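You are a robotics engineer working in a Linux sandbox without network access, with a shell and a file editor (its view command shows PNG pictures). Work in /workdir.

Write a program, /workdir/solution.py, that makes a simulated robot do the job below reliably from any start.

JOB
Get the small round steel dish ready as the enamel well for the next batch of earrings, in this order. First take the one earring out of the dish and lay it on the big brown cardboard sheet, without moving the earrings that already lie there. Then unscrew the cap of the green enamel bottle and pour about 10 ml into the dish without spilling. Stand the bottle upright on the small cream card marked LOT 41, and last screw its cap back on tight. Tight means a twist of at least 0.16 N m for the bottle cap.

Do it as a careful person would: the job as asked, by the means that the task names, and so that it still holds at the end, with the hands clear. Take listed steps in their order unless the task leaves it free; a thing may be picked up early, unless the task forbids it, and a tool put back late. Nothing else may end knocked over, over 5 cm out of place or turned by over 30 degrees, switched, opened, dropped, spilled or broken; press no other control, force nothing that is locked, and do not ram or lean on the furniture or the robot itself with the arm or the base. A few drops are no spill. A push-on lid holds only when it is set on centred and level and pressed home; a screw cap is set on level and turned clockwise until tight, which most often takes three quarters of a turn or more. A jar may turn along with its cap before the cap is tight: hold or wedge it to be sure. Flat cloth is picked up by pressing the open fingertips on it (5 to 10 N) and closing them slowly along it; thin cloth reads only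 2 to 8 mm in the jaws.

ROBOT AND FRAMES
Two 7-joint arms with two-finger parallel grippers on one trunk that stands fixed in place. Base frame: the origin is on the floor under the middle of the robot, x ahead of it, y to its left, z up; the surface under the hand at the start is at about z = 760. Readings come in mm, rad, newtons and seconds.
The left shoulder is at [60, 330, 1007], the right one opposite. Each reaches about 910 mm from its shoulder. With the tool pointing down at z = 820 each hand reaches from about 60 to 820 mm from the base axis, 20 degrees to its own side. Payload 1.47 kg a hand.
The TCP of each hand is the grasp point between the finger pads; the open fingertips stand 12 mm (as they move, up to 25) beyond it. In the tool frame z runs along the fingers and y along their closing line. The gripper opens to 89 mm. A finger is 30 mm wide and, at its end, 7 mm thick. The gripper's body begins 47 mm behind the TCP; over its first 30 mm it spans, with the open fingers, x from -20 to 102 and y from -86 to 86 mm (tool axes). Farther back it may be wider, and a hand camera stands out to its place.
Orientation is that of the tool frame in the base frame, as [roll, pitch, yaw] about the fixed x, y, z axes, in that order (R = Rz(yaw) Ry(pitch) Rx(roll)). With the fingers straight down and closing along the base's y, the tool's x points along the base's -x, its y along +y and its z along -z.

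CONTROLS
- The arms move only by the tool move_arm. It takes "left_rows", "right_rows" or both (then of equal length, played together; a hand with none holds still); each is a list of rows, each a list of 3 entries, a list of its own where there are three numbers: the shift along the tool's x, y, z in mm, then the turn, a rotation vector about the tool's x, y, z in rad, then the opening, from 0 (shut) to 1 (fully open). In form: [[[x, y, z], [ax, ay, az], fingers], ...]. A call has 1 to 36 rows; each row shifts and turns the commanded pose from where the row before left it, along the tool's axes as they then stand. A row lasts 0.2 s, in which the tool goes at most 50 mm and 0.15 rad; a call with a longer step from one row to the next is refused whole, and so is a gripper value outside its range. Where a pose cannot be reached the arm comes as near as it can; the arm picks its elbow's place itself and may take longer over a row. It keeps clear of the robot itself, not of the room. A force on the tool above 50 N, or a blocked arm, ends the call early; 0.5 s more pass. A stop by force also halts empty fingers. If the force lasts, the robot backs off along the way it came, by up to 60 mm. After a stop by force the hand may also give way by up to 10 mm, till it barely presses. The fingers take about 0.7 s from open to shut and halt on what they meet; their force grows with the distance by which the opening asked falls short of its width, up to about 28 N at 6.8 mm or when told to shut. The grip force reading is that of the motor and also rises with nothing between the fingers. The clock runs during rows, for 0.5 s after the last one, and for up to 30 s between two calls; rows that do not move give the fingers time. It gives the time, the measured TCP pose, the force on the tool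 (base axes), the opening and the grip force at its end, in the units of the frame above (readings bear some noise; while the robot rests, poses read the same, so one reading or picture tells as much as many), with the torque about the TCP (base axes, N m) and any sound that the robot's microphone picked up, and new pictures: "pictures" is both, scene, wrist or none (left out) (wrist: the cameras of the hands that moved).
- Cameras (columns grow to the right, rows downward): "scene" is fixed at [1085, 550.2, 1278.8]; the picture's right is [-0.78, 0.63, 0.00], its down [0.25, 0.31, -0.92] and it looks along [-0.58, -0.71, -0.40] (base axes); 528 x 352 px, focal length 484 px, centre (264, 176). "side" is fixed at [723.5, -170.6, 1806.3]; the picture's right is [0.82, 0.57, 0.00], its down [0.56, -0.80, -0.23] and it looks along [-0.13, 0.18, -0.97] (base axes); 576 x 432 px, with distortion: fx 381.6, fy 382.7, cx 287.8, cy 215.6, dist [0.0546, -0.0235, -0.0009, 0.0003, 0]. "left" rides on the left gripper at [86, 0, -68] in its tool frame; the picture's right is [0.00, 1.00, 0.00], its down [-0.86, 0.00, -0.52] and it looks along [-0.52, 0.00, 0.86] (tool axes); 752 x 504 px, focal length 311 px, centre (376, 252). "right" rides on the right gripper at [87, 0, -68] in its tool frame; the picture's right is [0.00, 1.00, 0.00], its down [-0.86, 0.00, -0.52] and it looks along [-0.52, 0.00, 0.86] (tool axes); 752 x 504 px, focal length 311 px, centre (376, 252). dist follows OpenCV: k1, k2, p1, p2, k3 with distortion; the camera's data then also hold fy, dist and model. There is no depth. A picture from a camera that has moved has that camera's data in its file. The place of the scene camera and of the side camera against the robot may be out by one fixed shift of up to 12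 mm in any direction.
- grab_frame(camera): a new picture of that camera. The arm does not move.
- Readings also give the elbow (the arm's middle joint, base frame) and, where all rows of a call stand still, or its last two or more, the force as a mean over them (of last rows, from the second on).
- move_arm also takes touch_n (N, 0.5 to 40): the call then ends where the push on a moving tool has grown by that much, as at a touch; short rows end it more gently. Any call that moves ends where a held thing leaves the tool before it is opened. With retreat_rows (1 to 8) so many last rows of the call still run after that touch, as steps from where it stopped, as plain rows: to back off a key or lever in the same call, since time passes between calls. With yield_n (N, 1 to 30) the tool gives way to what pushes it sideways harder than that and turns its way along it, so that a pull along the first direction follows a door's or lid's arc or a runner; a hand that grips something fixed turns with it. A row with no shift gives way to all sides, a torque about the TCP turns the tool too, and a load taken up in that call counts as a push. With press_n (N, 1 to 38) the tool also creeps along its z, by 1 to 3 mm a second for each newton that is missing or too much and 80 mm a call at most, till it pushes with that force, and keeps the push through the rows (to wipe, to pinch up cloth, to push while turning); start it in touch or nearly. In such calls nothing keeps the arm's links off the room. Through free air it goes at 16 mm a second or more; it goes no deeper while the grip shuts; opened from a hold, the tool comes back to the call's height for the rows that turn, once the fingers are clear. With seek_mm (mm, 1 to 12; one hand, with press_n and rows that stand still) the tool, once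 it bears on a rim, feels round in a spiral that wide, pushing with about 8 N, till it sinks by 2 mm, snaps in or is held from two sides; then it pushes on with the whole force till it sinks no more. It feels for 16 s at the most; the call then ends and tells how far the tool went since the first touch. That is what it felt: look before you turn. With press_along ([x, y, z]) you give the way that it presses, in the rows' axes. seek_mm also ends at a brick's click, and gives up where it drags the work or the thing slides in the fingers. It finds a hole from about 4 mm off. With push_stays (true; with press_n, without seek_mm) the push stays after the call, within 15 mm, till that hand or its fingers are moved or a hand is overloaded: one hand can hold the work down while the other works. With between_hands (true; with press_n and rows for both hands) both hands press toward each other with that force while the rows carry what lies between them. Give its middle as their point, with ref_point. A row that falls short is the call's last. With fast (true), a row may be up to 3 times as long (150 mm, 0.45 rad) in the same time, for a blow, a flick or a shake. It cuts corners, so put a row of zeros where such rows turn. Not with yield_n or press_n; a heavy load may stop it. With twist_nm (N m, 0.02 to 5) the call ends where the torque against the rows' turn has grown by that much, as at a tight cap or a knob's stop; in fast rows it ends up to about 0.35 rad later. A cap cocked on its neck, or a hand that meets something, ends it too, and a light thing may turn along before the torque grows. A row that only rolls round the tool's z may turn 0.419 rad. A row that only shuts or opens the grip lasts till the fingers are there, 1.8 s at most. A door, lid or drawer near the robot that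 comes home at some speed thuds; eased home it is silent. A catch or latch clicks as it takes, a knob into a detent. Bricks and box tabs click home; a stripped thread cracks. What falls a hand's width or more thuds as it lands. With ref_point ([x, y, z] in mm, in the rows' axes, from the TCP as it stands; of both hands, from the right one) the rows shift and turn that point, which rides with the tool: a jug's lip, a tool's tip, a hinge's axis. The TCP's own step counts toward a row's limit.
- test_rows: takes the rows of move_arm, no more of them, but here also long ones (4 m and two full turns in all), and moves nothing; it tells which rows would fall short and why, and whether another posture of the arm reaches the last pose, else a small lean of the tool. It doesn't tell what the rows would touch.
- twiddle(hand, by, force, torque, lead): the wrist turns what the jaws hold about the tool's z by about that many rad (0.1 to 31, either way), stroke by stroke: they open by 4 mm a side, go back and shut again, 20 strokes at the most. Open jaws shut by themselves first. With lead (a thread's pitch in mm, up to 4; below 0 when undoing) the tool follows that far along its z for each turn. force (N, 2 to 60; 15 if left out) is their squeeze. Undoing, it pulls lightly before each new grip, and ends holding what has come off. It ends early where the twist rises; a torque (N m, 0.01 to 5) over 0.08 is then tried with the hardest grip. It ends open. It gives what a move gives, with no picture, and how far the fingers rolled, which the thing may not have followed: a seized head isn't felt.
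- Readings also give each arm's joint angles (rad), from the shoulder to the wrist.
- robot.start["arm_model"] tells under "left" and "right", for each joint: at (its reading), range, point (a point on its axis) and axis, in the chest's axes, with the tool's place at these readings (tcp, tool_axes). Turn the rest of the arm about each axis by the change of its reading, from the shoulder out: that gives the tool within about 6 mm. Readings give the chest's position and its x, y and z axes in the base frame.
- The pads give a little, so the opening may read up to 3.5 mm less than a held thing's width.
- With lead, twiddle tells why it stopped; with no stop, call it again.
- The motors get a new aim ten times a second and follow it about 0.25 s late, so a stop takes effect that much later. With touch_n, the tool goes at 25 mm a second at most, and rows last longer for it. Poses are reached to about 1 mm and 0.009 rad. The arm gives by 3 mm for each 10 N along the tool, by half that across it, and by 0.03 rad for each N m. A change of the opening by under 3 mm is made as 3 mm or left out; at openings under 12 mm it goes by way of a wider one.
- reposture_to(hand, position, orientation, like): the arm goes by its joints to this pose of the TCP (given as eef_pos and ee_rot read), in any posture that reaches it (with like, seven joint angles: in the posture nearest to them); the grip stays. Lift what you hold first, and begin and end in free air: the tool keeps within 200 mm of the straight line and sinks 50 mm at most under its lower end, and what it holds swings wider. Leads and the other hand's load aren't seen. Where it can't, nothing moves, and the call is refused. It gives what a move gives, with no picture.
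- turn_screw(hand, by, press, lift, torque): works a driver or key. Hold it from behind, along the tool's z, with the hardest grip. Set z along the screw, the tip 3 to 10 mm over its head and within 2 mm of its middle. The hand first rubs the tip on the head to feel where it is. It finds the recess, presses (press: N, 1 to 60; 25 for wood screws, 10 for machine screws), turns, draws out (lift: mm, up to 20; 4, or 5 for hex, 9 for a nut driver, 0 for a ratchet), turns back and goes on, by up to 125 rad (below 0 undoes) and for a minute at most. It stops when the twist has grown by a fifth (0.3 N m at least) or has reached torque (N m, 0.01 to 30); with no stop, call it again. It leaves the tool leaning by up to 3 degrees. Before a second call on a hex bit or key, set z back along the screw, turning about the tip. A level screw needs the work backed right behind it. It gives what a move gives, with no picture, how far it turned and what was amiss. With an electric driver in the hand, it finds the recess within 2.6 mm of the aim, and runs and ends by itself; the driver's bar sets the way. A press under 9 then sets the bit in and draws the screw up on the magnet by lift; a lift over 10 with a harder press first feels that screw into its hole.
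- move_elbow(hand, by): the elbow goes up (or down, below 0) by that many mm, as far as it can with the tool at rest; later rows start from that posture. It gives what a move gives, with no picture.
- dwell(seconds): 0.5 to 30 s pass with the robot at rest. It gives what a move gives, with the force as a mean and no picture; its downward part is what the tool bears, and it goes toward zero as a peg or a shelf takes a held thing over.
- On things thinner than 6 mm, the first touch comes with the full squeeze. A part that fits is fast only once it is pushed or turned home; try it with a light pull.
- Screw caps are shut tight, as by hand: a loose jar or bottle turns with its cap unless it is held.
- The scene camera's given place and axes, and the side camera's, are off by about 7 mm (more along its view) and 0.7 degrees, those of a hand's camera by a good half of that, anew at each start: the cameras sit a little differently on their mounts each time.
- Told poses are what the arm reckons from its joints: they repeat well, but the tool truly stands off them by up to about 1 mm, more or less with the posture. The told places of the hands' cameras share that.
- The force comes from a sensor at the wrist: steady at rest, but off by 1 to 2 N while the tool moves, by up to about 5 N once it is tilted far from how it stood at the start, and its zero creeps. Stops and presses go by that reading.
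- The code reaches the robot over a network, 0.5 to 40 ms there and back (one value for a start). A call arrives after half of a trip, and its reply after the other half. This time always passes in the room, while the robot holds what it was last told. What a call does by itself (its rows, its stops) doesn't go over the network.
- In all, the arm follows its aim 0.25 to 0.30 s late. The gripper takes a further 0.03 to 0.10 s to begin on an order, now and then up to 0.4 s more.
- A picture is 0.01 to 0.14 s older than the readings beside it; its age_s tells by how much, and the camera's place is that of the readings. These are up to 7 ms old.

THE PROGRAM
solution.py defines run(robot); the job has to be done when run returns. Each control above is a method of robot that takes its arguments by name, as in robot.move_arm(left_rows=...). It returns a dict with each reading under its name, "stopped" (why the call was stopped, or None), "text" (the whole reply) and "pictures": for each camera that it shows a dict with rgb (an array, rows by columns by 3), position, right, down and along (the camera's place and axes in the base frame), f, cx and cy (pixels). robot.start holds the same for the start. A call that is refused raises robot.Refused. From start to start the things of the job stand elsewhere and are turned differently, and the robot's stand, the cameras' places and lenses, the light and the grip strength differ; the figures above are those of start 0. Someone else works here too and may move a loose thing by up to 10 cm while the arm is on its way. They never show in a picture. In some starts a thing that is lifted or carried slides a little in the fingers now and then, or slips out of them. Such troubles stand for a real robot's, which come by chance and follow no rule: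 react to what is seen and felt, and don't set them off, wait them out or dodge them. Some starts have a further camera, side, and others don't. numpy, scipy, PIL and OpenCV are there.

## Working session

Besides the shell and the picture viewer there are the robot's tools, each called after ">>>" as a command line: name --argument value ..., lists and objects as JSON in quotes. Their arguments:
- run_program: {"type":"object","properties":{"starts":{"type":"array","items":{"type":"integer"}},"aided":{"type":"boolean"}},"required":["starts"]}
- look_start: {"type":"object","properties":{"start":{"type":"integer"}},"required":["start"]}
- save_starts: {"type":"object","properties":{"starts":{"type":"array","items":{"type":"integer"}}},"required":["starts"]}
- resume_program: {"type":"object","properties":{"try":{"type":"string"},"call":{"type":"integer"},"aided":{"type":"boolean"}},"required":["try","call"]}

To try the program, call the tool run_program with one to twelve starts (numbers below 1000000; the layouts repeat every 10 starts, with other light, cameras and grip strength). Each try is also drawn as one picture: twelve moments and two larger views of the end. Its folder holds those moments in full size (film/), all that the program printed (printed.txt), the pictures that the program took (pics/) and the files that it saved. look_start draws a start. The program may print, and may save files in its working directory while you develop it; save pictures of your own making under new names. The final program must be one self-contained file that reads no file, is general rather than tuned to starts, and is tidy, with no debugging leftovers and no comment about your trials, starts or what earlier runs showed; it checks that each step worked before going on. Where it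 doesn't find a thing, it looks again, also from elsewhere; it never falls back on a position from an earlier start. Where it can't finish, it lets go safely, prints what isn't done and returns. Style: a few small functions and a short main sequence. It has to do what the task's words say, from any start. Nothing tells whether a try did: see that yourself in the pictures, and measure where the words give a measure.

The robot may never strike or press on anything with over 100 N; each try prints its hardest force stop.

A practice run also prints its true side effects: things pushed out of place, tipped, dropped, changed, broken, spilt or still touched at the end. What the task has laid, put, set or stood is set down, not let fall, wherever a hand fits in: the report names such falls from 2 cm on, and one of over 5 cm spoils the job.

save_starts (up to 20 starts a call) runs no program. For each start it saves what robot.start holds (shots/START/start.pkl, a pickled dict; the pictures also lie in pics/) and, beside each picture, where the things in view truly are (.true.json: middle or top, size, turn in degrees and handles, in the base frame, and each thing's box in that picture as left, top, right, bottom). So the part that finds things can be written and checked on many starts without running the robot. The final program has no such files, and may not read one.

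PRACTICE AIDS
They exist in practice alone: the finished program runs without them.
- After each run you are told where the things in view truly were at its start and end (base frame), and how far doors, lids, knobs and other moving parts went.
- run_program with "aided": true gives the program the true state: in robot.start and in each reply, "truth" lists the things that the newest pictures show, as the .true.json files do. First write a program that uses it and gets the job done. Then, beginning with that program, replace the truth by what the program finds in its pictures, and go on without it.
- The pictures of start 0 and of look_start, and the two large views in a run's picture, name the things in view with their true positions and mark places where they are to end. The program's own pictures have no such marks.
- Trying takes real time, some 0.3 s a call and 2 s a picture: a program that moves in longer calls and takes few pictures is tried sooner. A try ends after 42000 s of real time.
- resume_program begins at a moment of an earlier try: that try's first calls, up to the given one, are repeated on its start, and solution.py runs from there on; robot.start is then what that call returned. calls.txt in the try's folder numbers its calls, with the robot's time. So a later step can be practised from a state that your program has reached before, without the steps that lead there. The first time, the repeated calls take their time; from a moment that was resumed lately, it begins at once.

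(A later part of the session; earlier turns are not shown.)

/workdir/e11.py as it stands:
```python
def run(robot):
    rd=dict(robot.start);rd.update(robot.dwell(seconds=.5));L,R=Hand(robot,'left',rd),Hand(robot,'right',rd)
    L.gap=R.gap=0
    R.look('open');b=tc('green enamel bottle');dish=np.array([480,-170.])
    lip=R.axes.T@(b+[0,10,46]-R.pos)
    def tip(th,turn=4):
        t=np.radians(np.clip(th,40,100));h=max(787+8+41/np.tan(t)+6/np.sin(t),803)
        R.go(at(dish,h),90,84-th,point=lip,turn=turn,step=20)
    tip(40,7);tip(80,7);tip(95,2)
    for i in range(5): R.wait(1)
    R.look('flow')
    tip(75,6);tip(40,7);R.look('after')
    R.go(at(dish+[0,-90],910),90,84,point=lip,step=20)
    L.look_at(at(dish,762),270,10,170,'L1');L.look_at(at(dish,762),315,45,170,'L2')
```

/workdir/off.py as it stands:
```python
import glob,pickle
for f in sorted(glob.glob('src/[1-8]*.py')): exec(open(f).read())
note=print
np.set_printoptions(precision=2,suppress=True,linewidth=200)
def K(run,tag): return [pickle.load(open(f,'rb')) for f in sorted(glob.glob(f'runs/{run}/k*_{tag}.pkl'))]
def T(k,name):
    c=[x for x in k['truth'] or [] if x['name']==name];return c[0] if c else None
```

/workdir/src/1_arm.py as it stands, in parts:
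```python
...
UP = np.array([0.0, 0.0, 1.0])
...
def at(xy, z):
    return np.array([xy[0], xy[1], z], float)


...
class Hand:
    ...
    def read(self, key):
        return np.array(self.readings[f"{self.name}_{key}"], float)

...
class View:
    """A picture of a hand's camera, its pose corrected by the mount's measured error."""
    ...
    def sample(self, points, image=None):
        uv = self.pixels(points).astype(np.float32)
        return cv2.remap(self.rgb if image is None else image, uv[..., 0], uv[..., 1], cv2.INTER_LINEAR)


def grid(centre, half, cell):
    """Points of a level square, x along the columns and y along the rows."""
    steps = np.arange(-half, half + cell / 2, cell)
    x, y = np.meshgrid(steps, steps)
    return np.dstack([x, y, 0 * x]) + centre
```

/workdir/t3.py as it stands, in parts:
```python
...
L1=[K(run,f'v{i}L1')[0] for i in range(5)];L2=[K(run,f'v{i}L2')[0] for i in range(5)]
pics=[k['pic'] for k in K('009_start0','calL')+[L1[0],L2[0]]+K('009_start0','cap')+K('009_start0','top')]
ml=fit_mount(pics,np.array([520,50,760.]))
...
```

View /workdir/v/a.png

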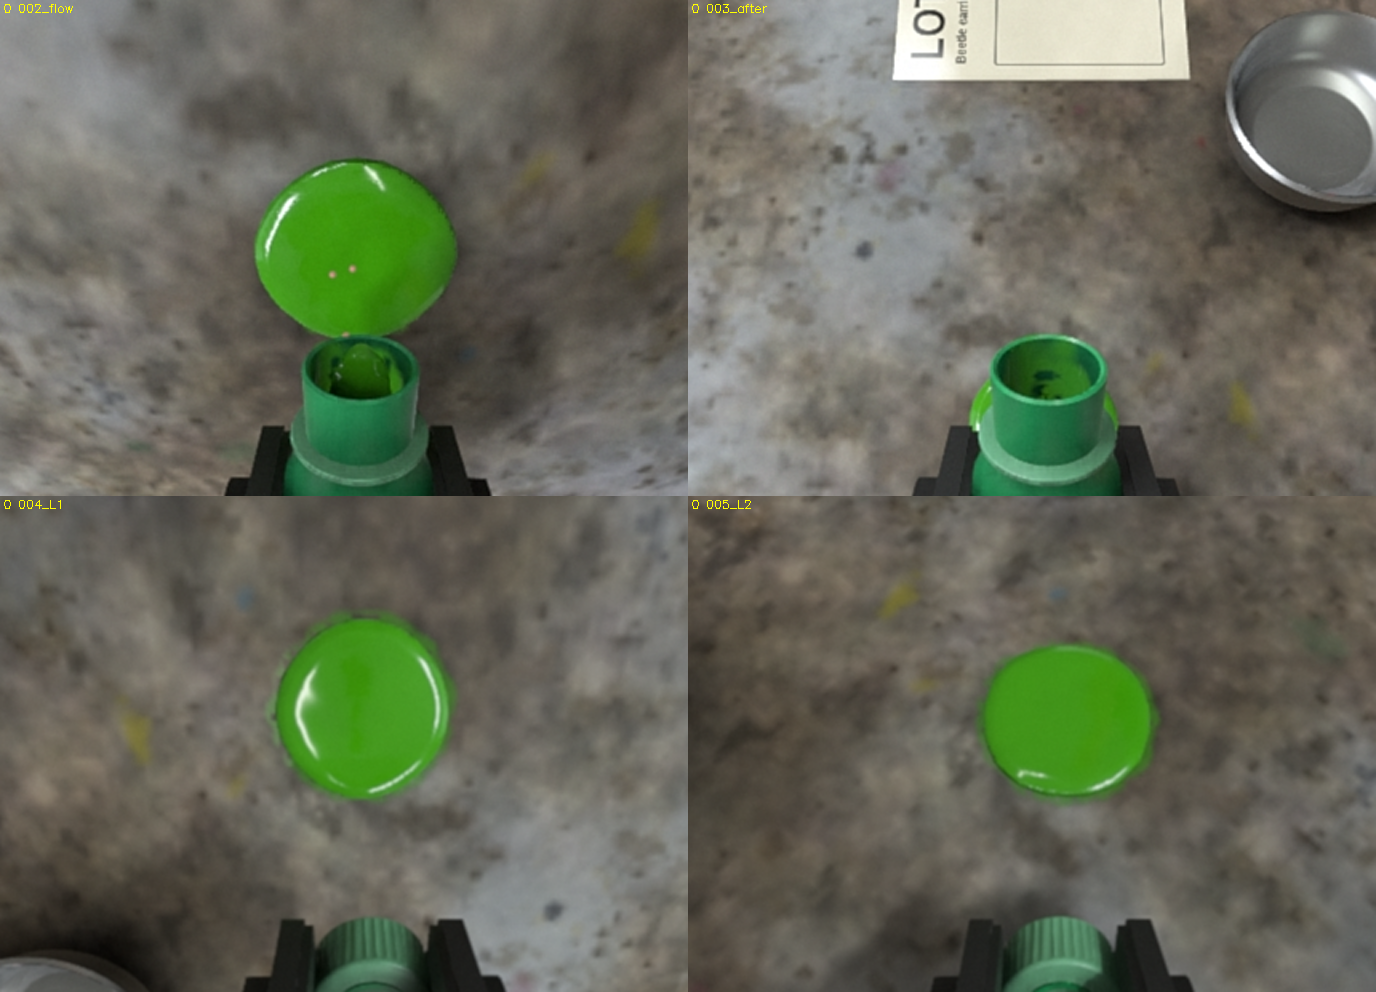

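```bash
cd /workdir; cat > t5.py <<'E'
exec(open('t4.py').read().split("c=np.array([591")[0])
run='012_start0'
vs=[View(K(run,t)[0]['pic'],ml) for t in('L1','L2')]
for z in (760,762,764,766):
    out=[]
    for v in vs:
        P=grid(np.array([480,-170,z]),50,.25);im=v.sample(P).astype(float);g=im[...,1]-im[...,2];m=g>.62*np.median(g[g>60])
        n,l,st,cen=cv2.connectedComponentsWithStats(m.astype('u1'));i=1+st[1:,4].argmax()
        c=max(cv2.findContours((l==i).astype('u1'),0,1)[0],key=len);out.append((np.sqrt(cv2.contourArea(c)/np.pi)/4,*(cen[i]/4-50)))
    print(z,np.array(out).ravel())
E
python t5.py; grep -n "r go" runs/010_start0/log.txt | cut -c1-60,150-220 | sed -n 9,22p; cat runs/010_start0/calls.txt | sed -n 105,135p
```

```text
760 [27.4   0.51 -7.34 27.23  1.53 -8.03]
762 [27.07  0.58 -7.46 26.85  0.79 -7.09]
764 [26.75  0.62 -7.58 26.48  0.06 -6.13]
766 [26.42  0.68 -7.69 26.1  -0.66 -5.18]
14:  r go [591.0, -89.0, 910.0, 90.0, 84.0] err [0.5, 1.1, 1
16:  r go [591.0, -169.0, 910.0, 90.0, 84.0] err [-0.5, -0.1
20:  r go [591.0, -89.0, 910.0, 90.0, 84.0] err [0.3, -0.8, 
22:  r go [591.0, -61.0, 853.2, 90.0, 44.0] err [0.4, 0.3, -
23:  r go [591.0, -61.0, 808.3, 90.0, 4.0] err [0.5, -0.9, 0
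24:  r go [591.0, -61.0, 803.0, 90.0, -13.0] err [-0.5, 0.1,
25:  r go [591.0, -61.0, 812.2, 90.0, 9.0] err [0.2, 0.7, 0.
26:  r go [591.0, -61.0, 853.2, 90.0, 44.0] err [0.8, -0.2, 
27:  r go [591.0, -89.0, 910.0, 90.0, 84.0] err [-0.3, -0.1,
29:  r go [591.0, -169.0, 910.0, 90.0, 84.0] err [0.0, -0.6,
33:  r go [591.0, -89.0, 910.0, 90.0, 84.0] err [-0.7, 0.7, 
35:  r go [591.0, -61.0, 853.2, 90.0, 44.0] err [1.2, -0.6, 
36:  r go [591.0, -61.0, 808.3, 90.0, 4.0] err [0.1, 0.9, 0.
37:  r go [591.0, -61.0, 803.0, 90.0, -15.0] err [-0.2, 0.2,
105 201.7 s move_arm
106 201.7 s grab_frame
107 203.9 s move_arm
108 203.9 s grab_frame
109 205.4 s dwell
110 205.4 s grab_frame
111 206.9 s dwell
112 206.9 s grab_frame
113 208.5 s dwell
114 208.5 s grab_frame
115 210.0 s dwell
116 210.0 s grab_frame
117 211.5 s dwell
118 212.9 s move_arm
119 213.9 s dwell
120 213.9 s grab_frame
121 217.4 s dwell
122 217.4 s grab_frame
123 226.0 s dwell
124 226.0 s grab_frame
125 228.3 s move_arm
126 230.1 s move_arm
127 236.6 s dwell
128 243.1 s dwell
129 249.6 s dwell
130 251.2 s move_arm
131 253.6 s move_arm
132 253.6 s grab_frame
133 256.0 s move_arm
134 256.0 s grab_frame
135 258.2 s move_arm
```

```bash
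cd /workdir
cat > t6.py <<'E'
exec(open('off.py').read())
ims=[]
M=pickle.load(open('mounts.pkl','rb'));print(type(M),M)
for s in (0,3,5,8):
    run=f'009_start{s}'
    for k in K(run,'ear')+K(run,'laid')+K(run,'empty'):
        e=T(k,'green earring');d=T(k,'steel dish')
        c=np.array(e['centre']) if e and len(ims)%4!=3 else at(d['centre'],769)
        v=View(k['pic'],np.zeros(6));ims.append(v.sample(grid(c,36,.2))[::-1,:,::-1])
cv2.imwrite('v/a.png',np.vstack([np.hstack(ims[i:i+4]) for i in range(0,16,4)]))
E
python t6.py
```

```text
<class 'dict'> {(0, 'right'): array([-1.83, -0.58, -3.92, -3.39, -4.31, -3.21]), (0, 'left'): array([-5.92,  2.2 ,  7.29, -0.1 , -1.88, -0.13]), (3, 'right'): array([ 3.46,  4.35,  9.49,  3.27, -4.99,  2.82]), (3, 'left'): array([-0.08, -0.31,  4.87, -2.98,  0.86,  1.32]), (5, 'right'): array([-0.16, -0.58,  1.87, -1.92, -3.09, -9.  ]), (5, 'left'): array([0.01, 1.47, 2.13, 7.73, 5.86, 9.26]), (8, 'right'): array([ 4.02, -1.23,  4.03, -0.28,  1.74,  4.59]), (8, 'left'): array([ 1.61, -3.89,  6.21, -0.05,  0.92, -6.65])}
```

View /workdir/v/a.png

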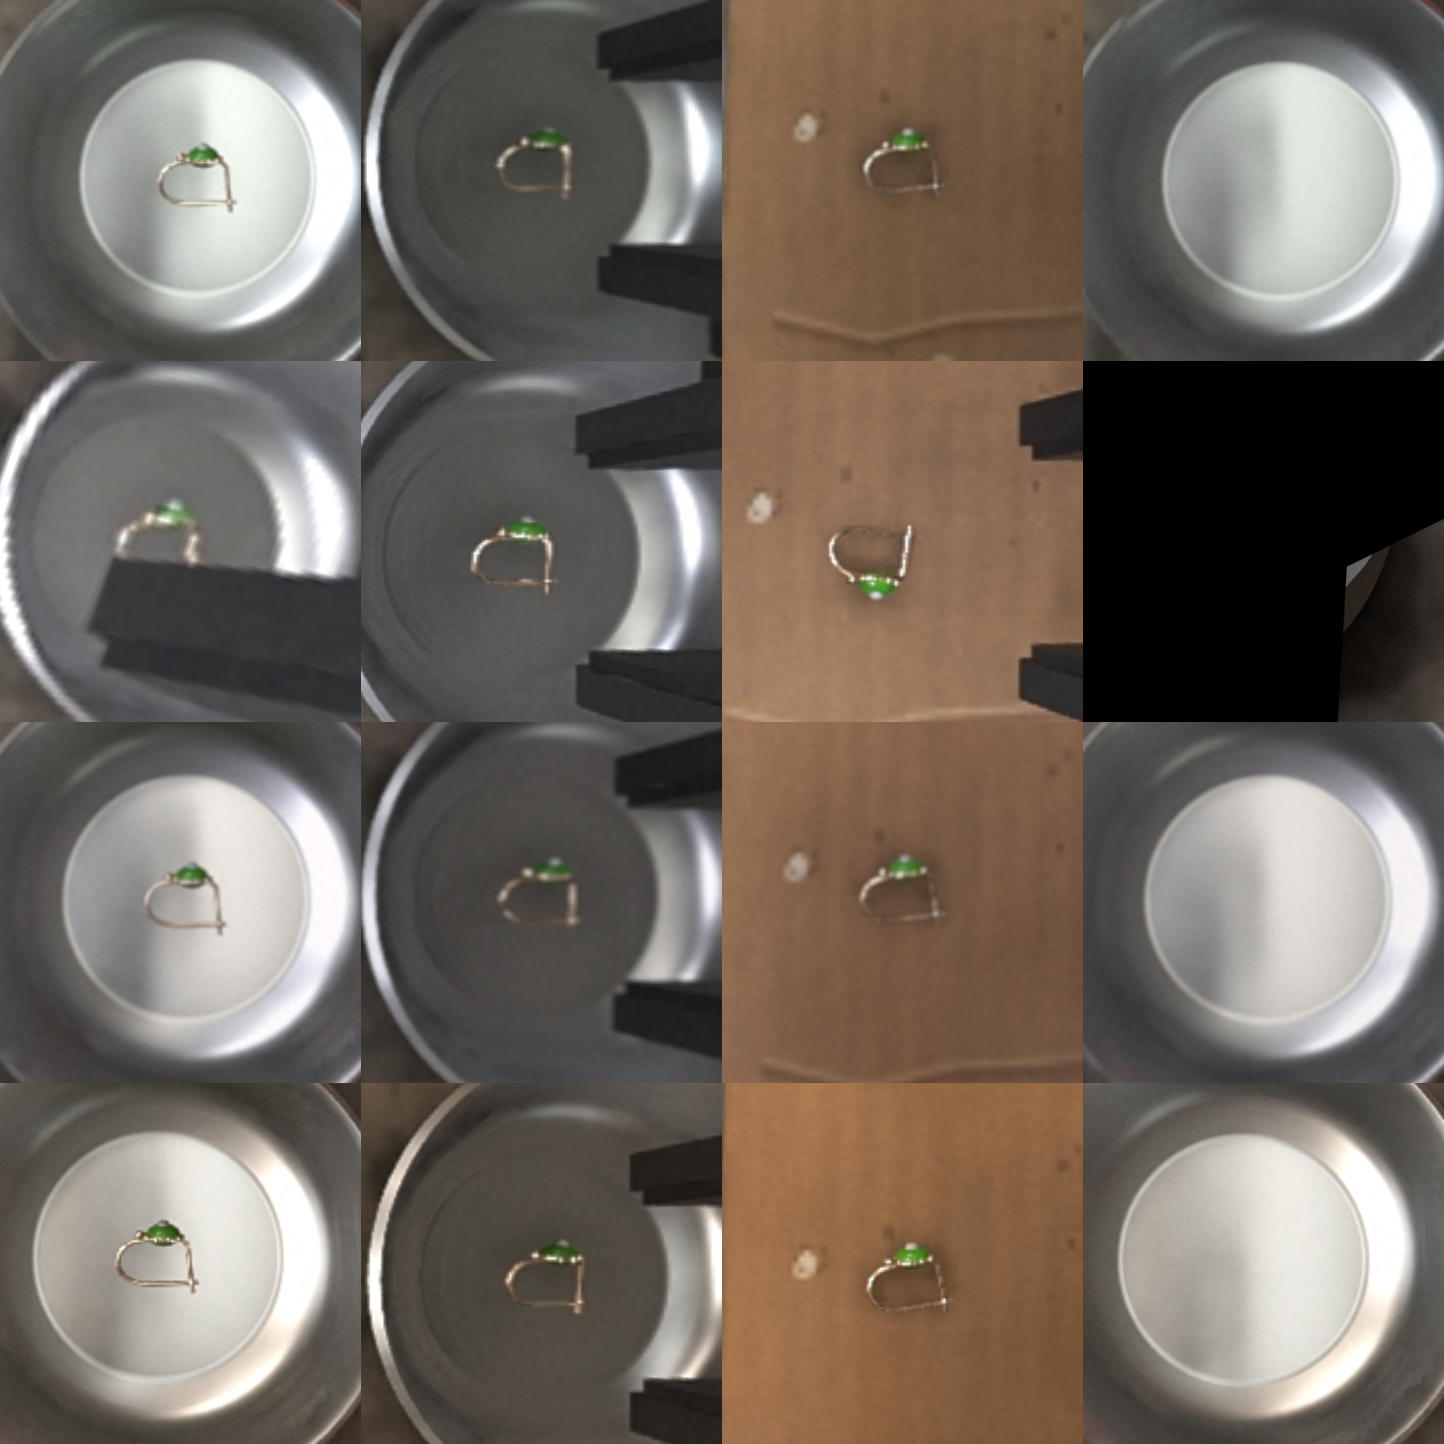

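```bash
cd /workdir; cat > t6.py <<'E'
exec(open('off.py').read())
ml,mr=pickle.load(open('m0.pkl','rb'));print(ml,mr)
ims=[]
for run,tag in (('009_start0','side'),('011_start0','end'),('009_start0','open'),('011_start0','stood')):
    k=K(run,tag)[0];b=np.array(T(k,'green enamel bottle')['centre']);v=View(k['pic'],mr)
    d=b-v.origin;side=np.array([d[1],-d[0],0]);side/=np.linalg.norm(side)
    u,w=np.meshgrid(np.arange(-30,30,.125),np.arange(110,-10,-.125))
    P=b-46*UP+u[...,None]*side+w[...,None]*UP
    im=v.sample(P)[:,:,::-1].copy()
    for z in range(0,101,10): cv2.line(im,(0,(110-z)*8),(30,(110-z)*8),(0,255,255));cv2.putText(im,str(z),(32,(110-z)*8+4),0,.4,(0,255,255))
    for r in(-16.5,-13.5,13.5,16.5): im[::6,int((30+r)*8)]=(0,0,255)
    ims.append(im)
cv2.imwrite('v/a.png',np.hstack(ims))
E
python t6.py
```

```text
[-5.97  2.79  7.05  1.62 -2.1   1.19] [-2.59  0.47 -2.47  1.05 -2.74  0.11]
```

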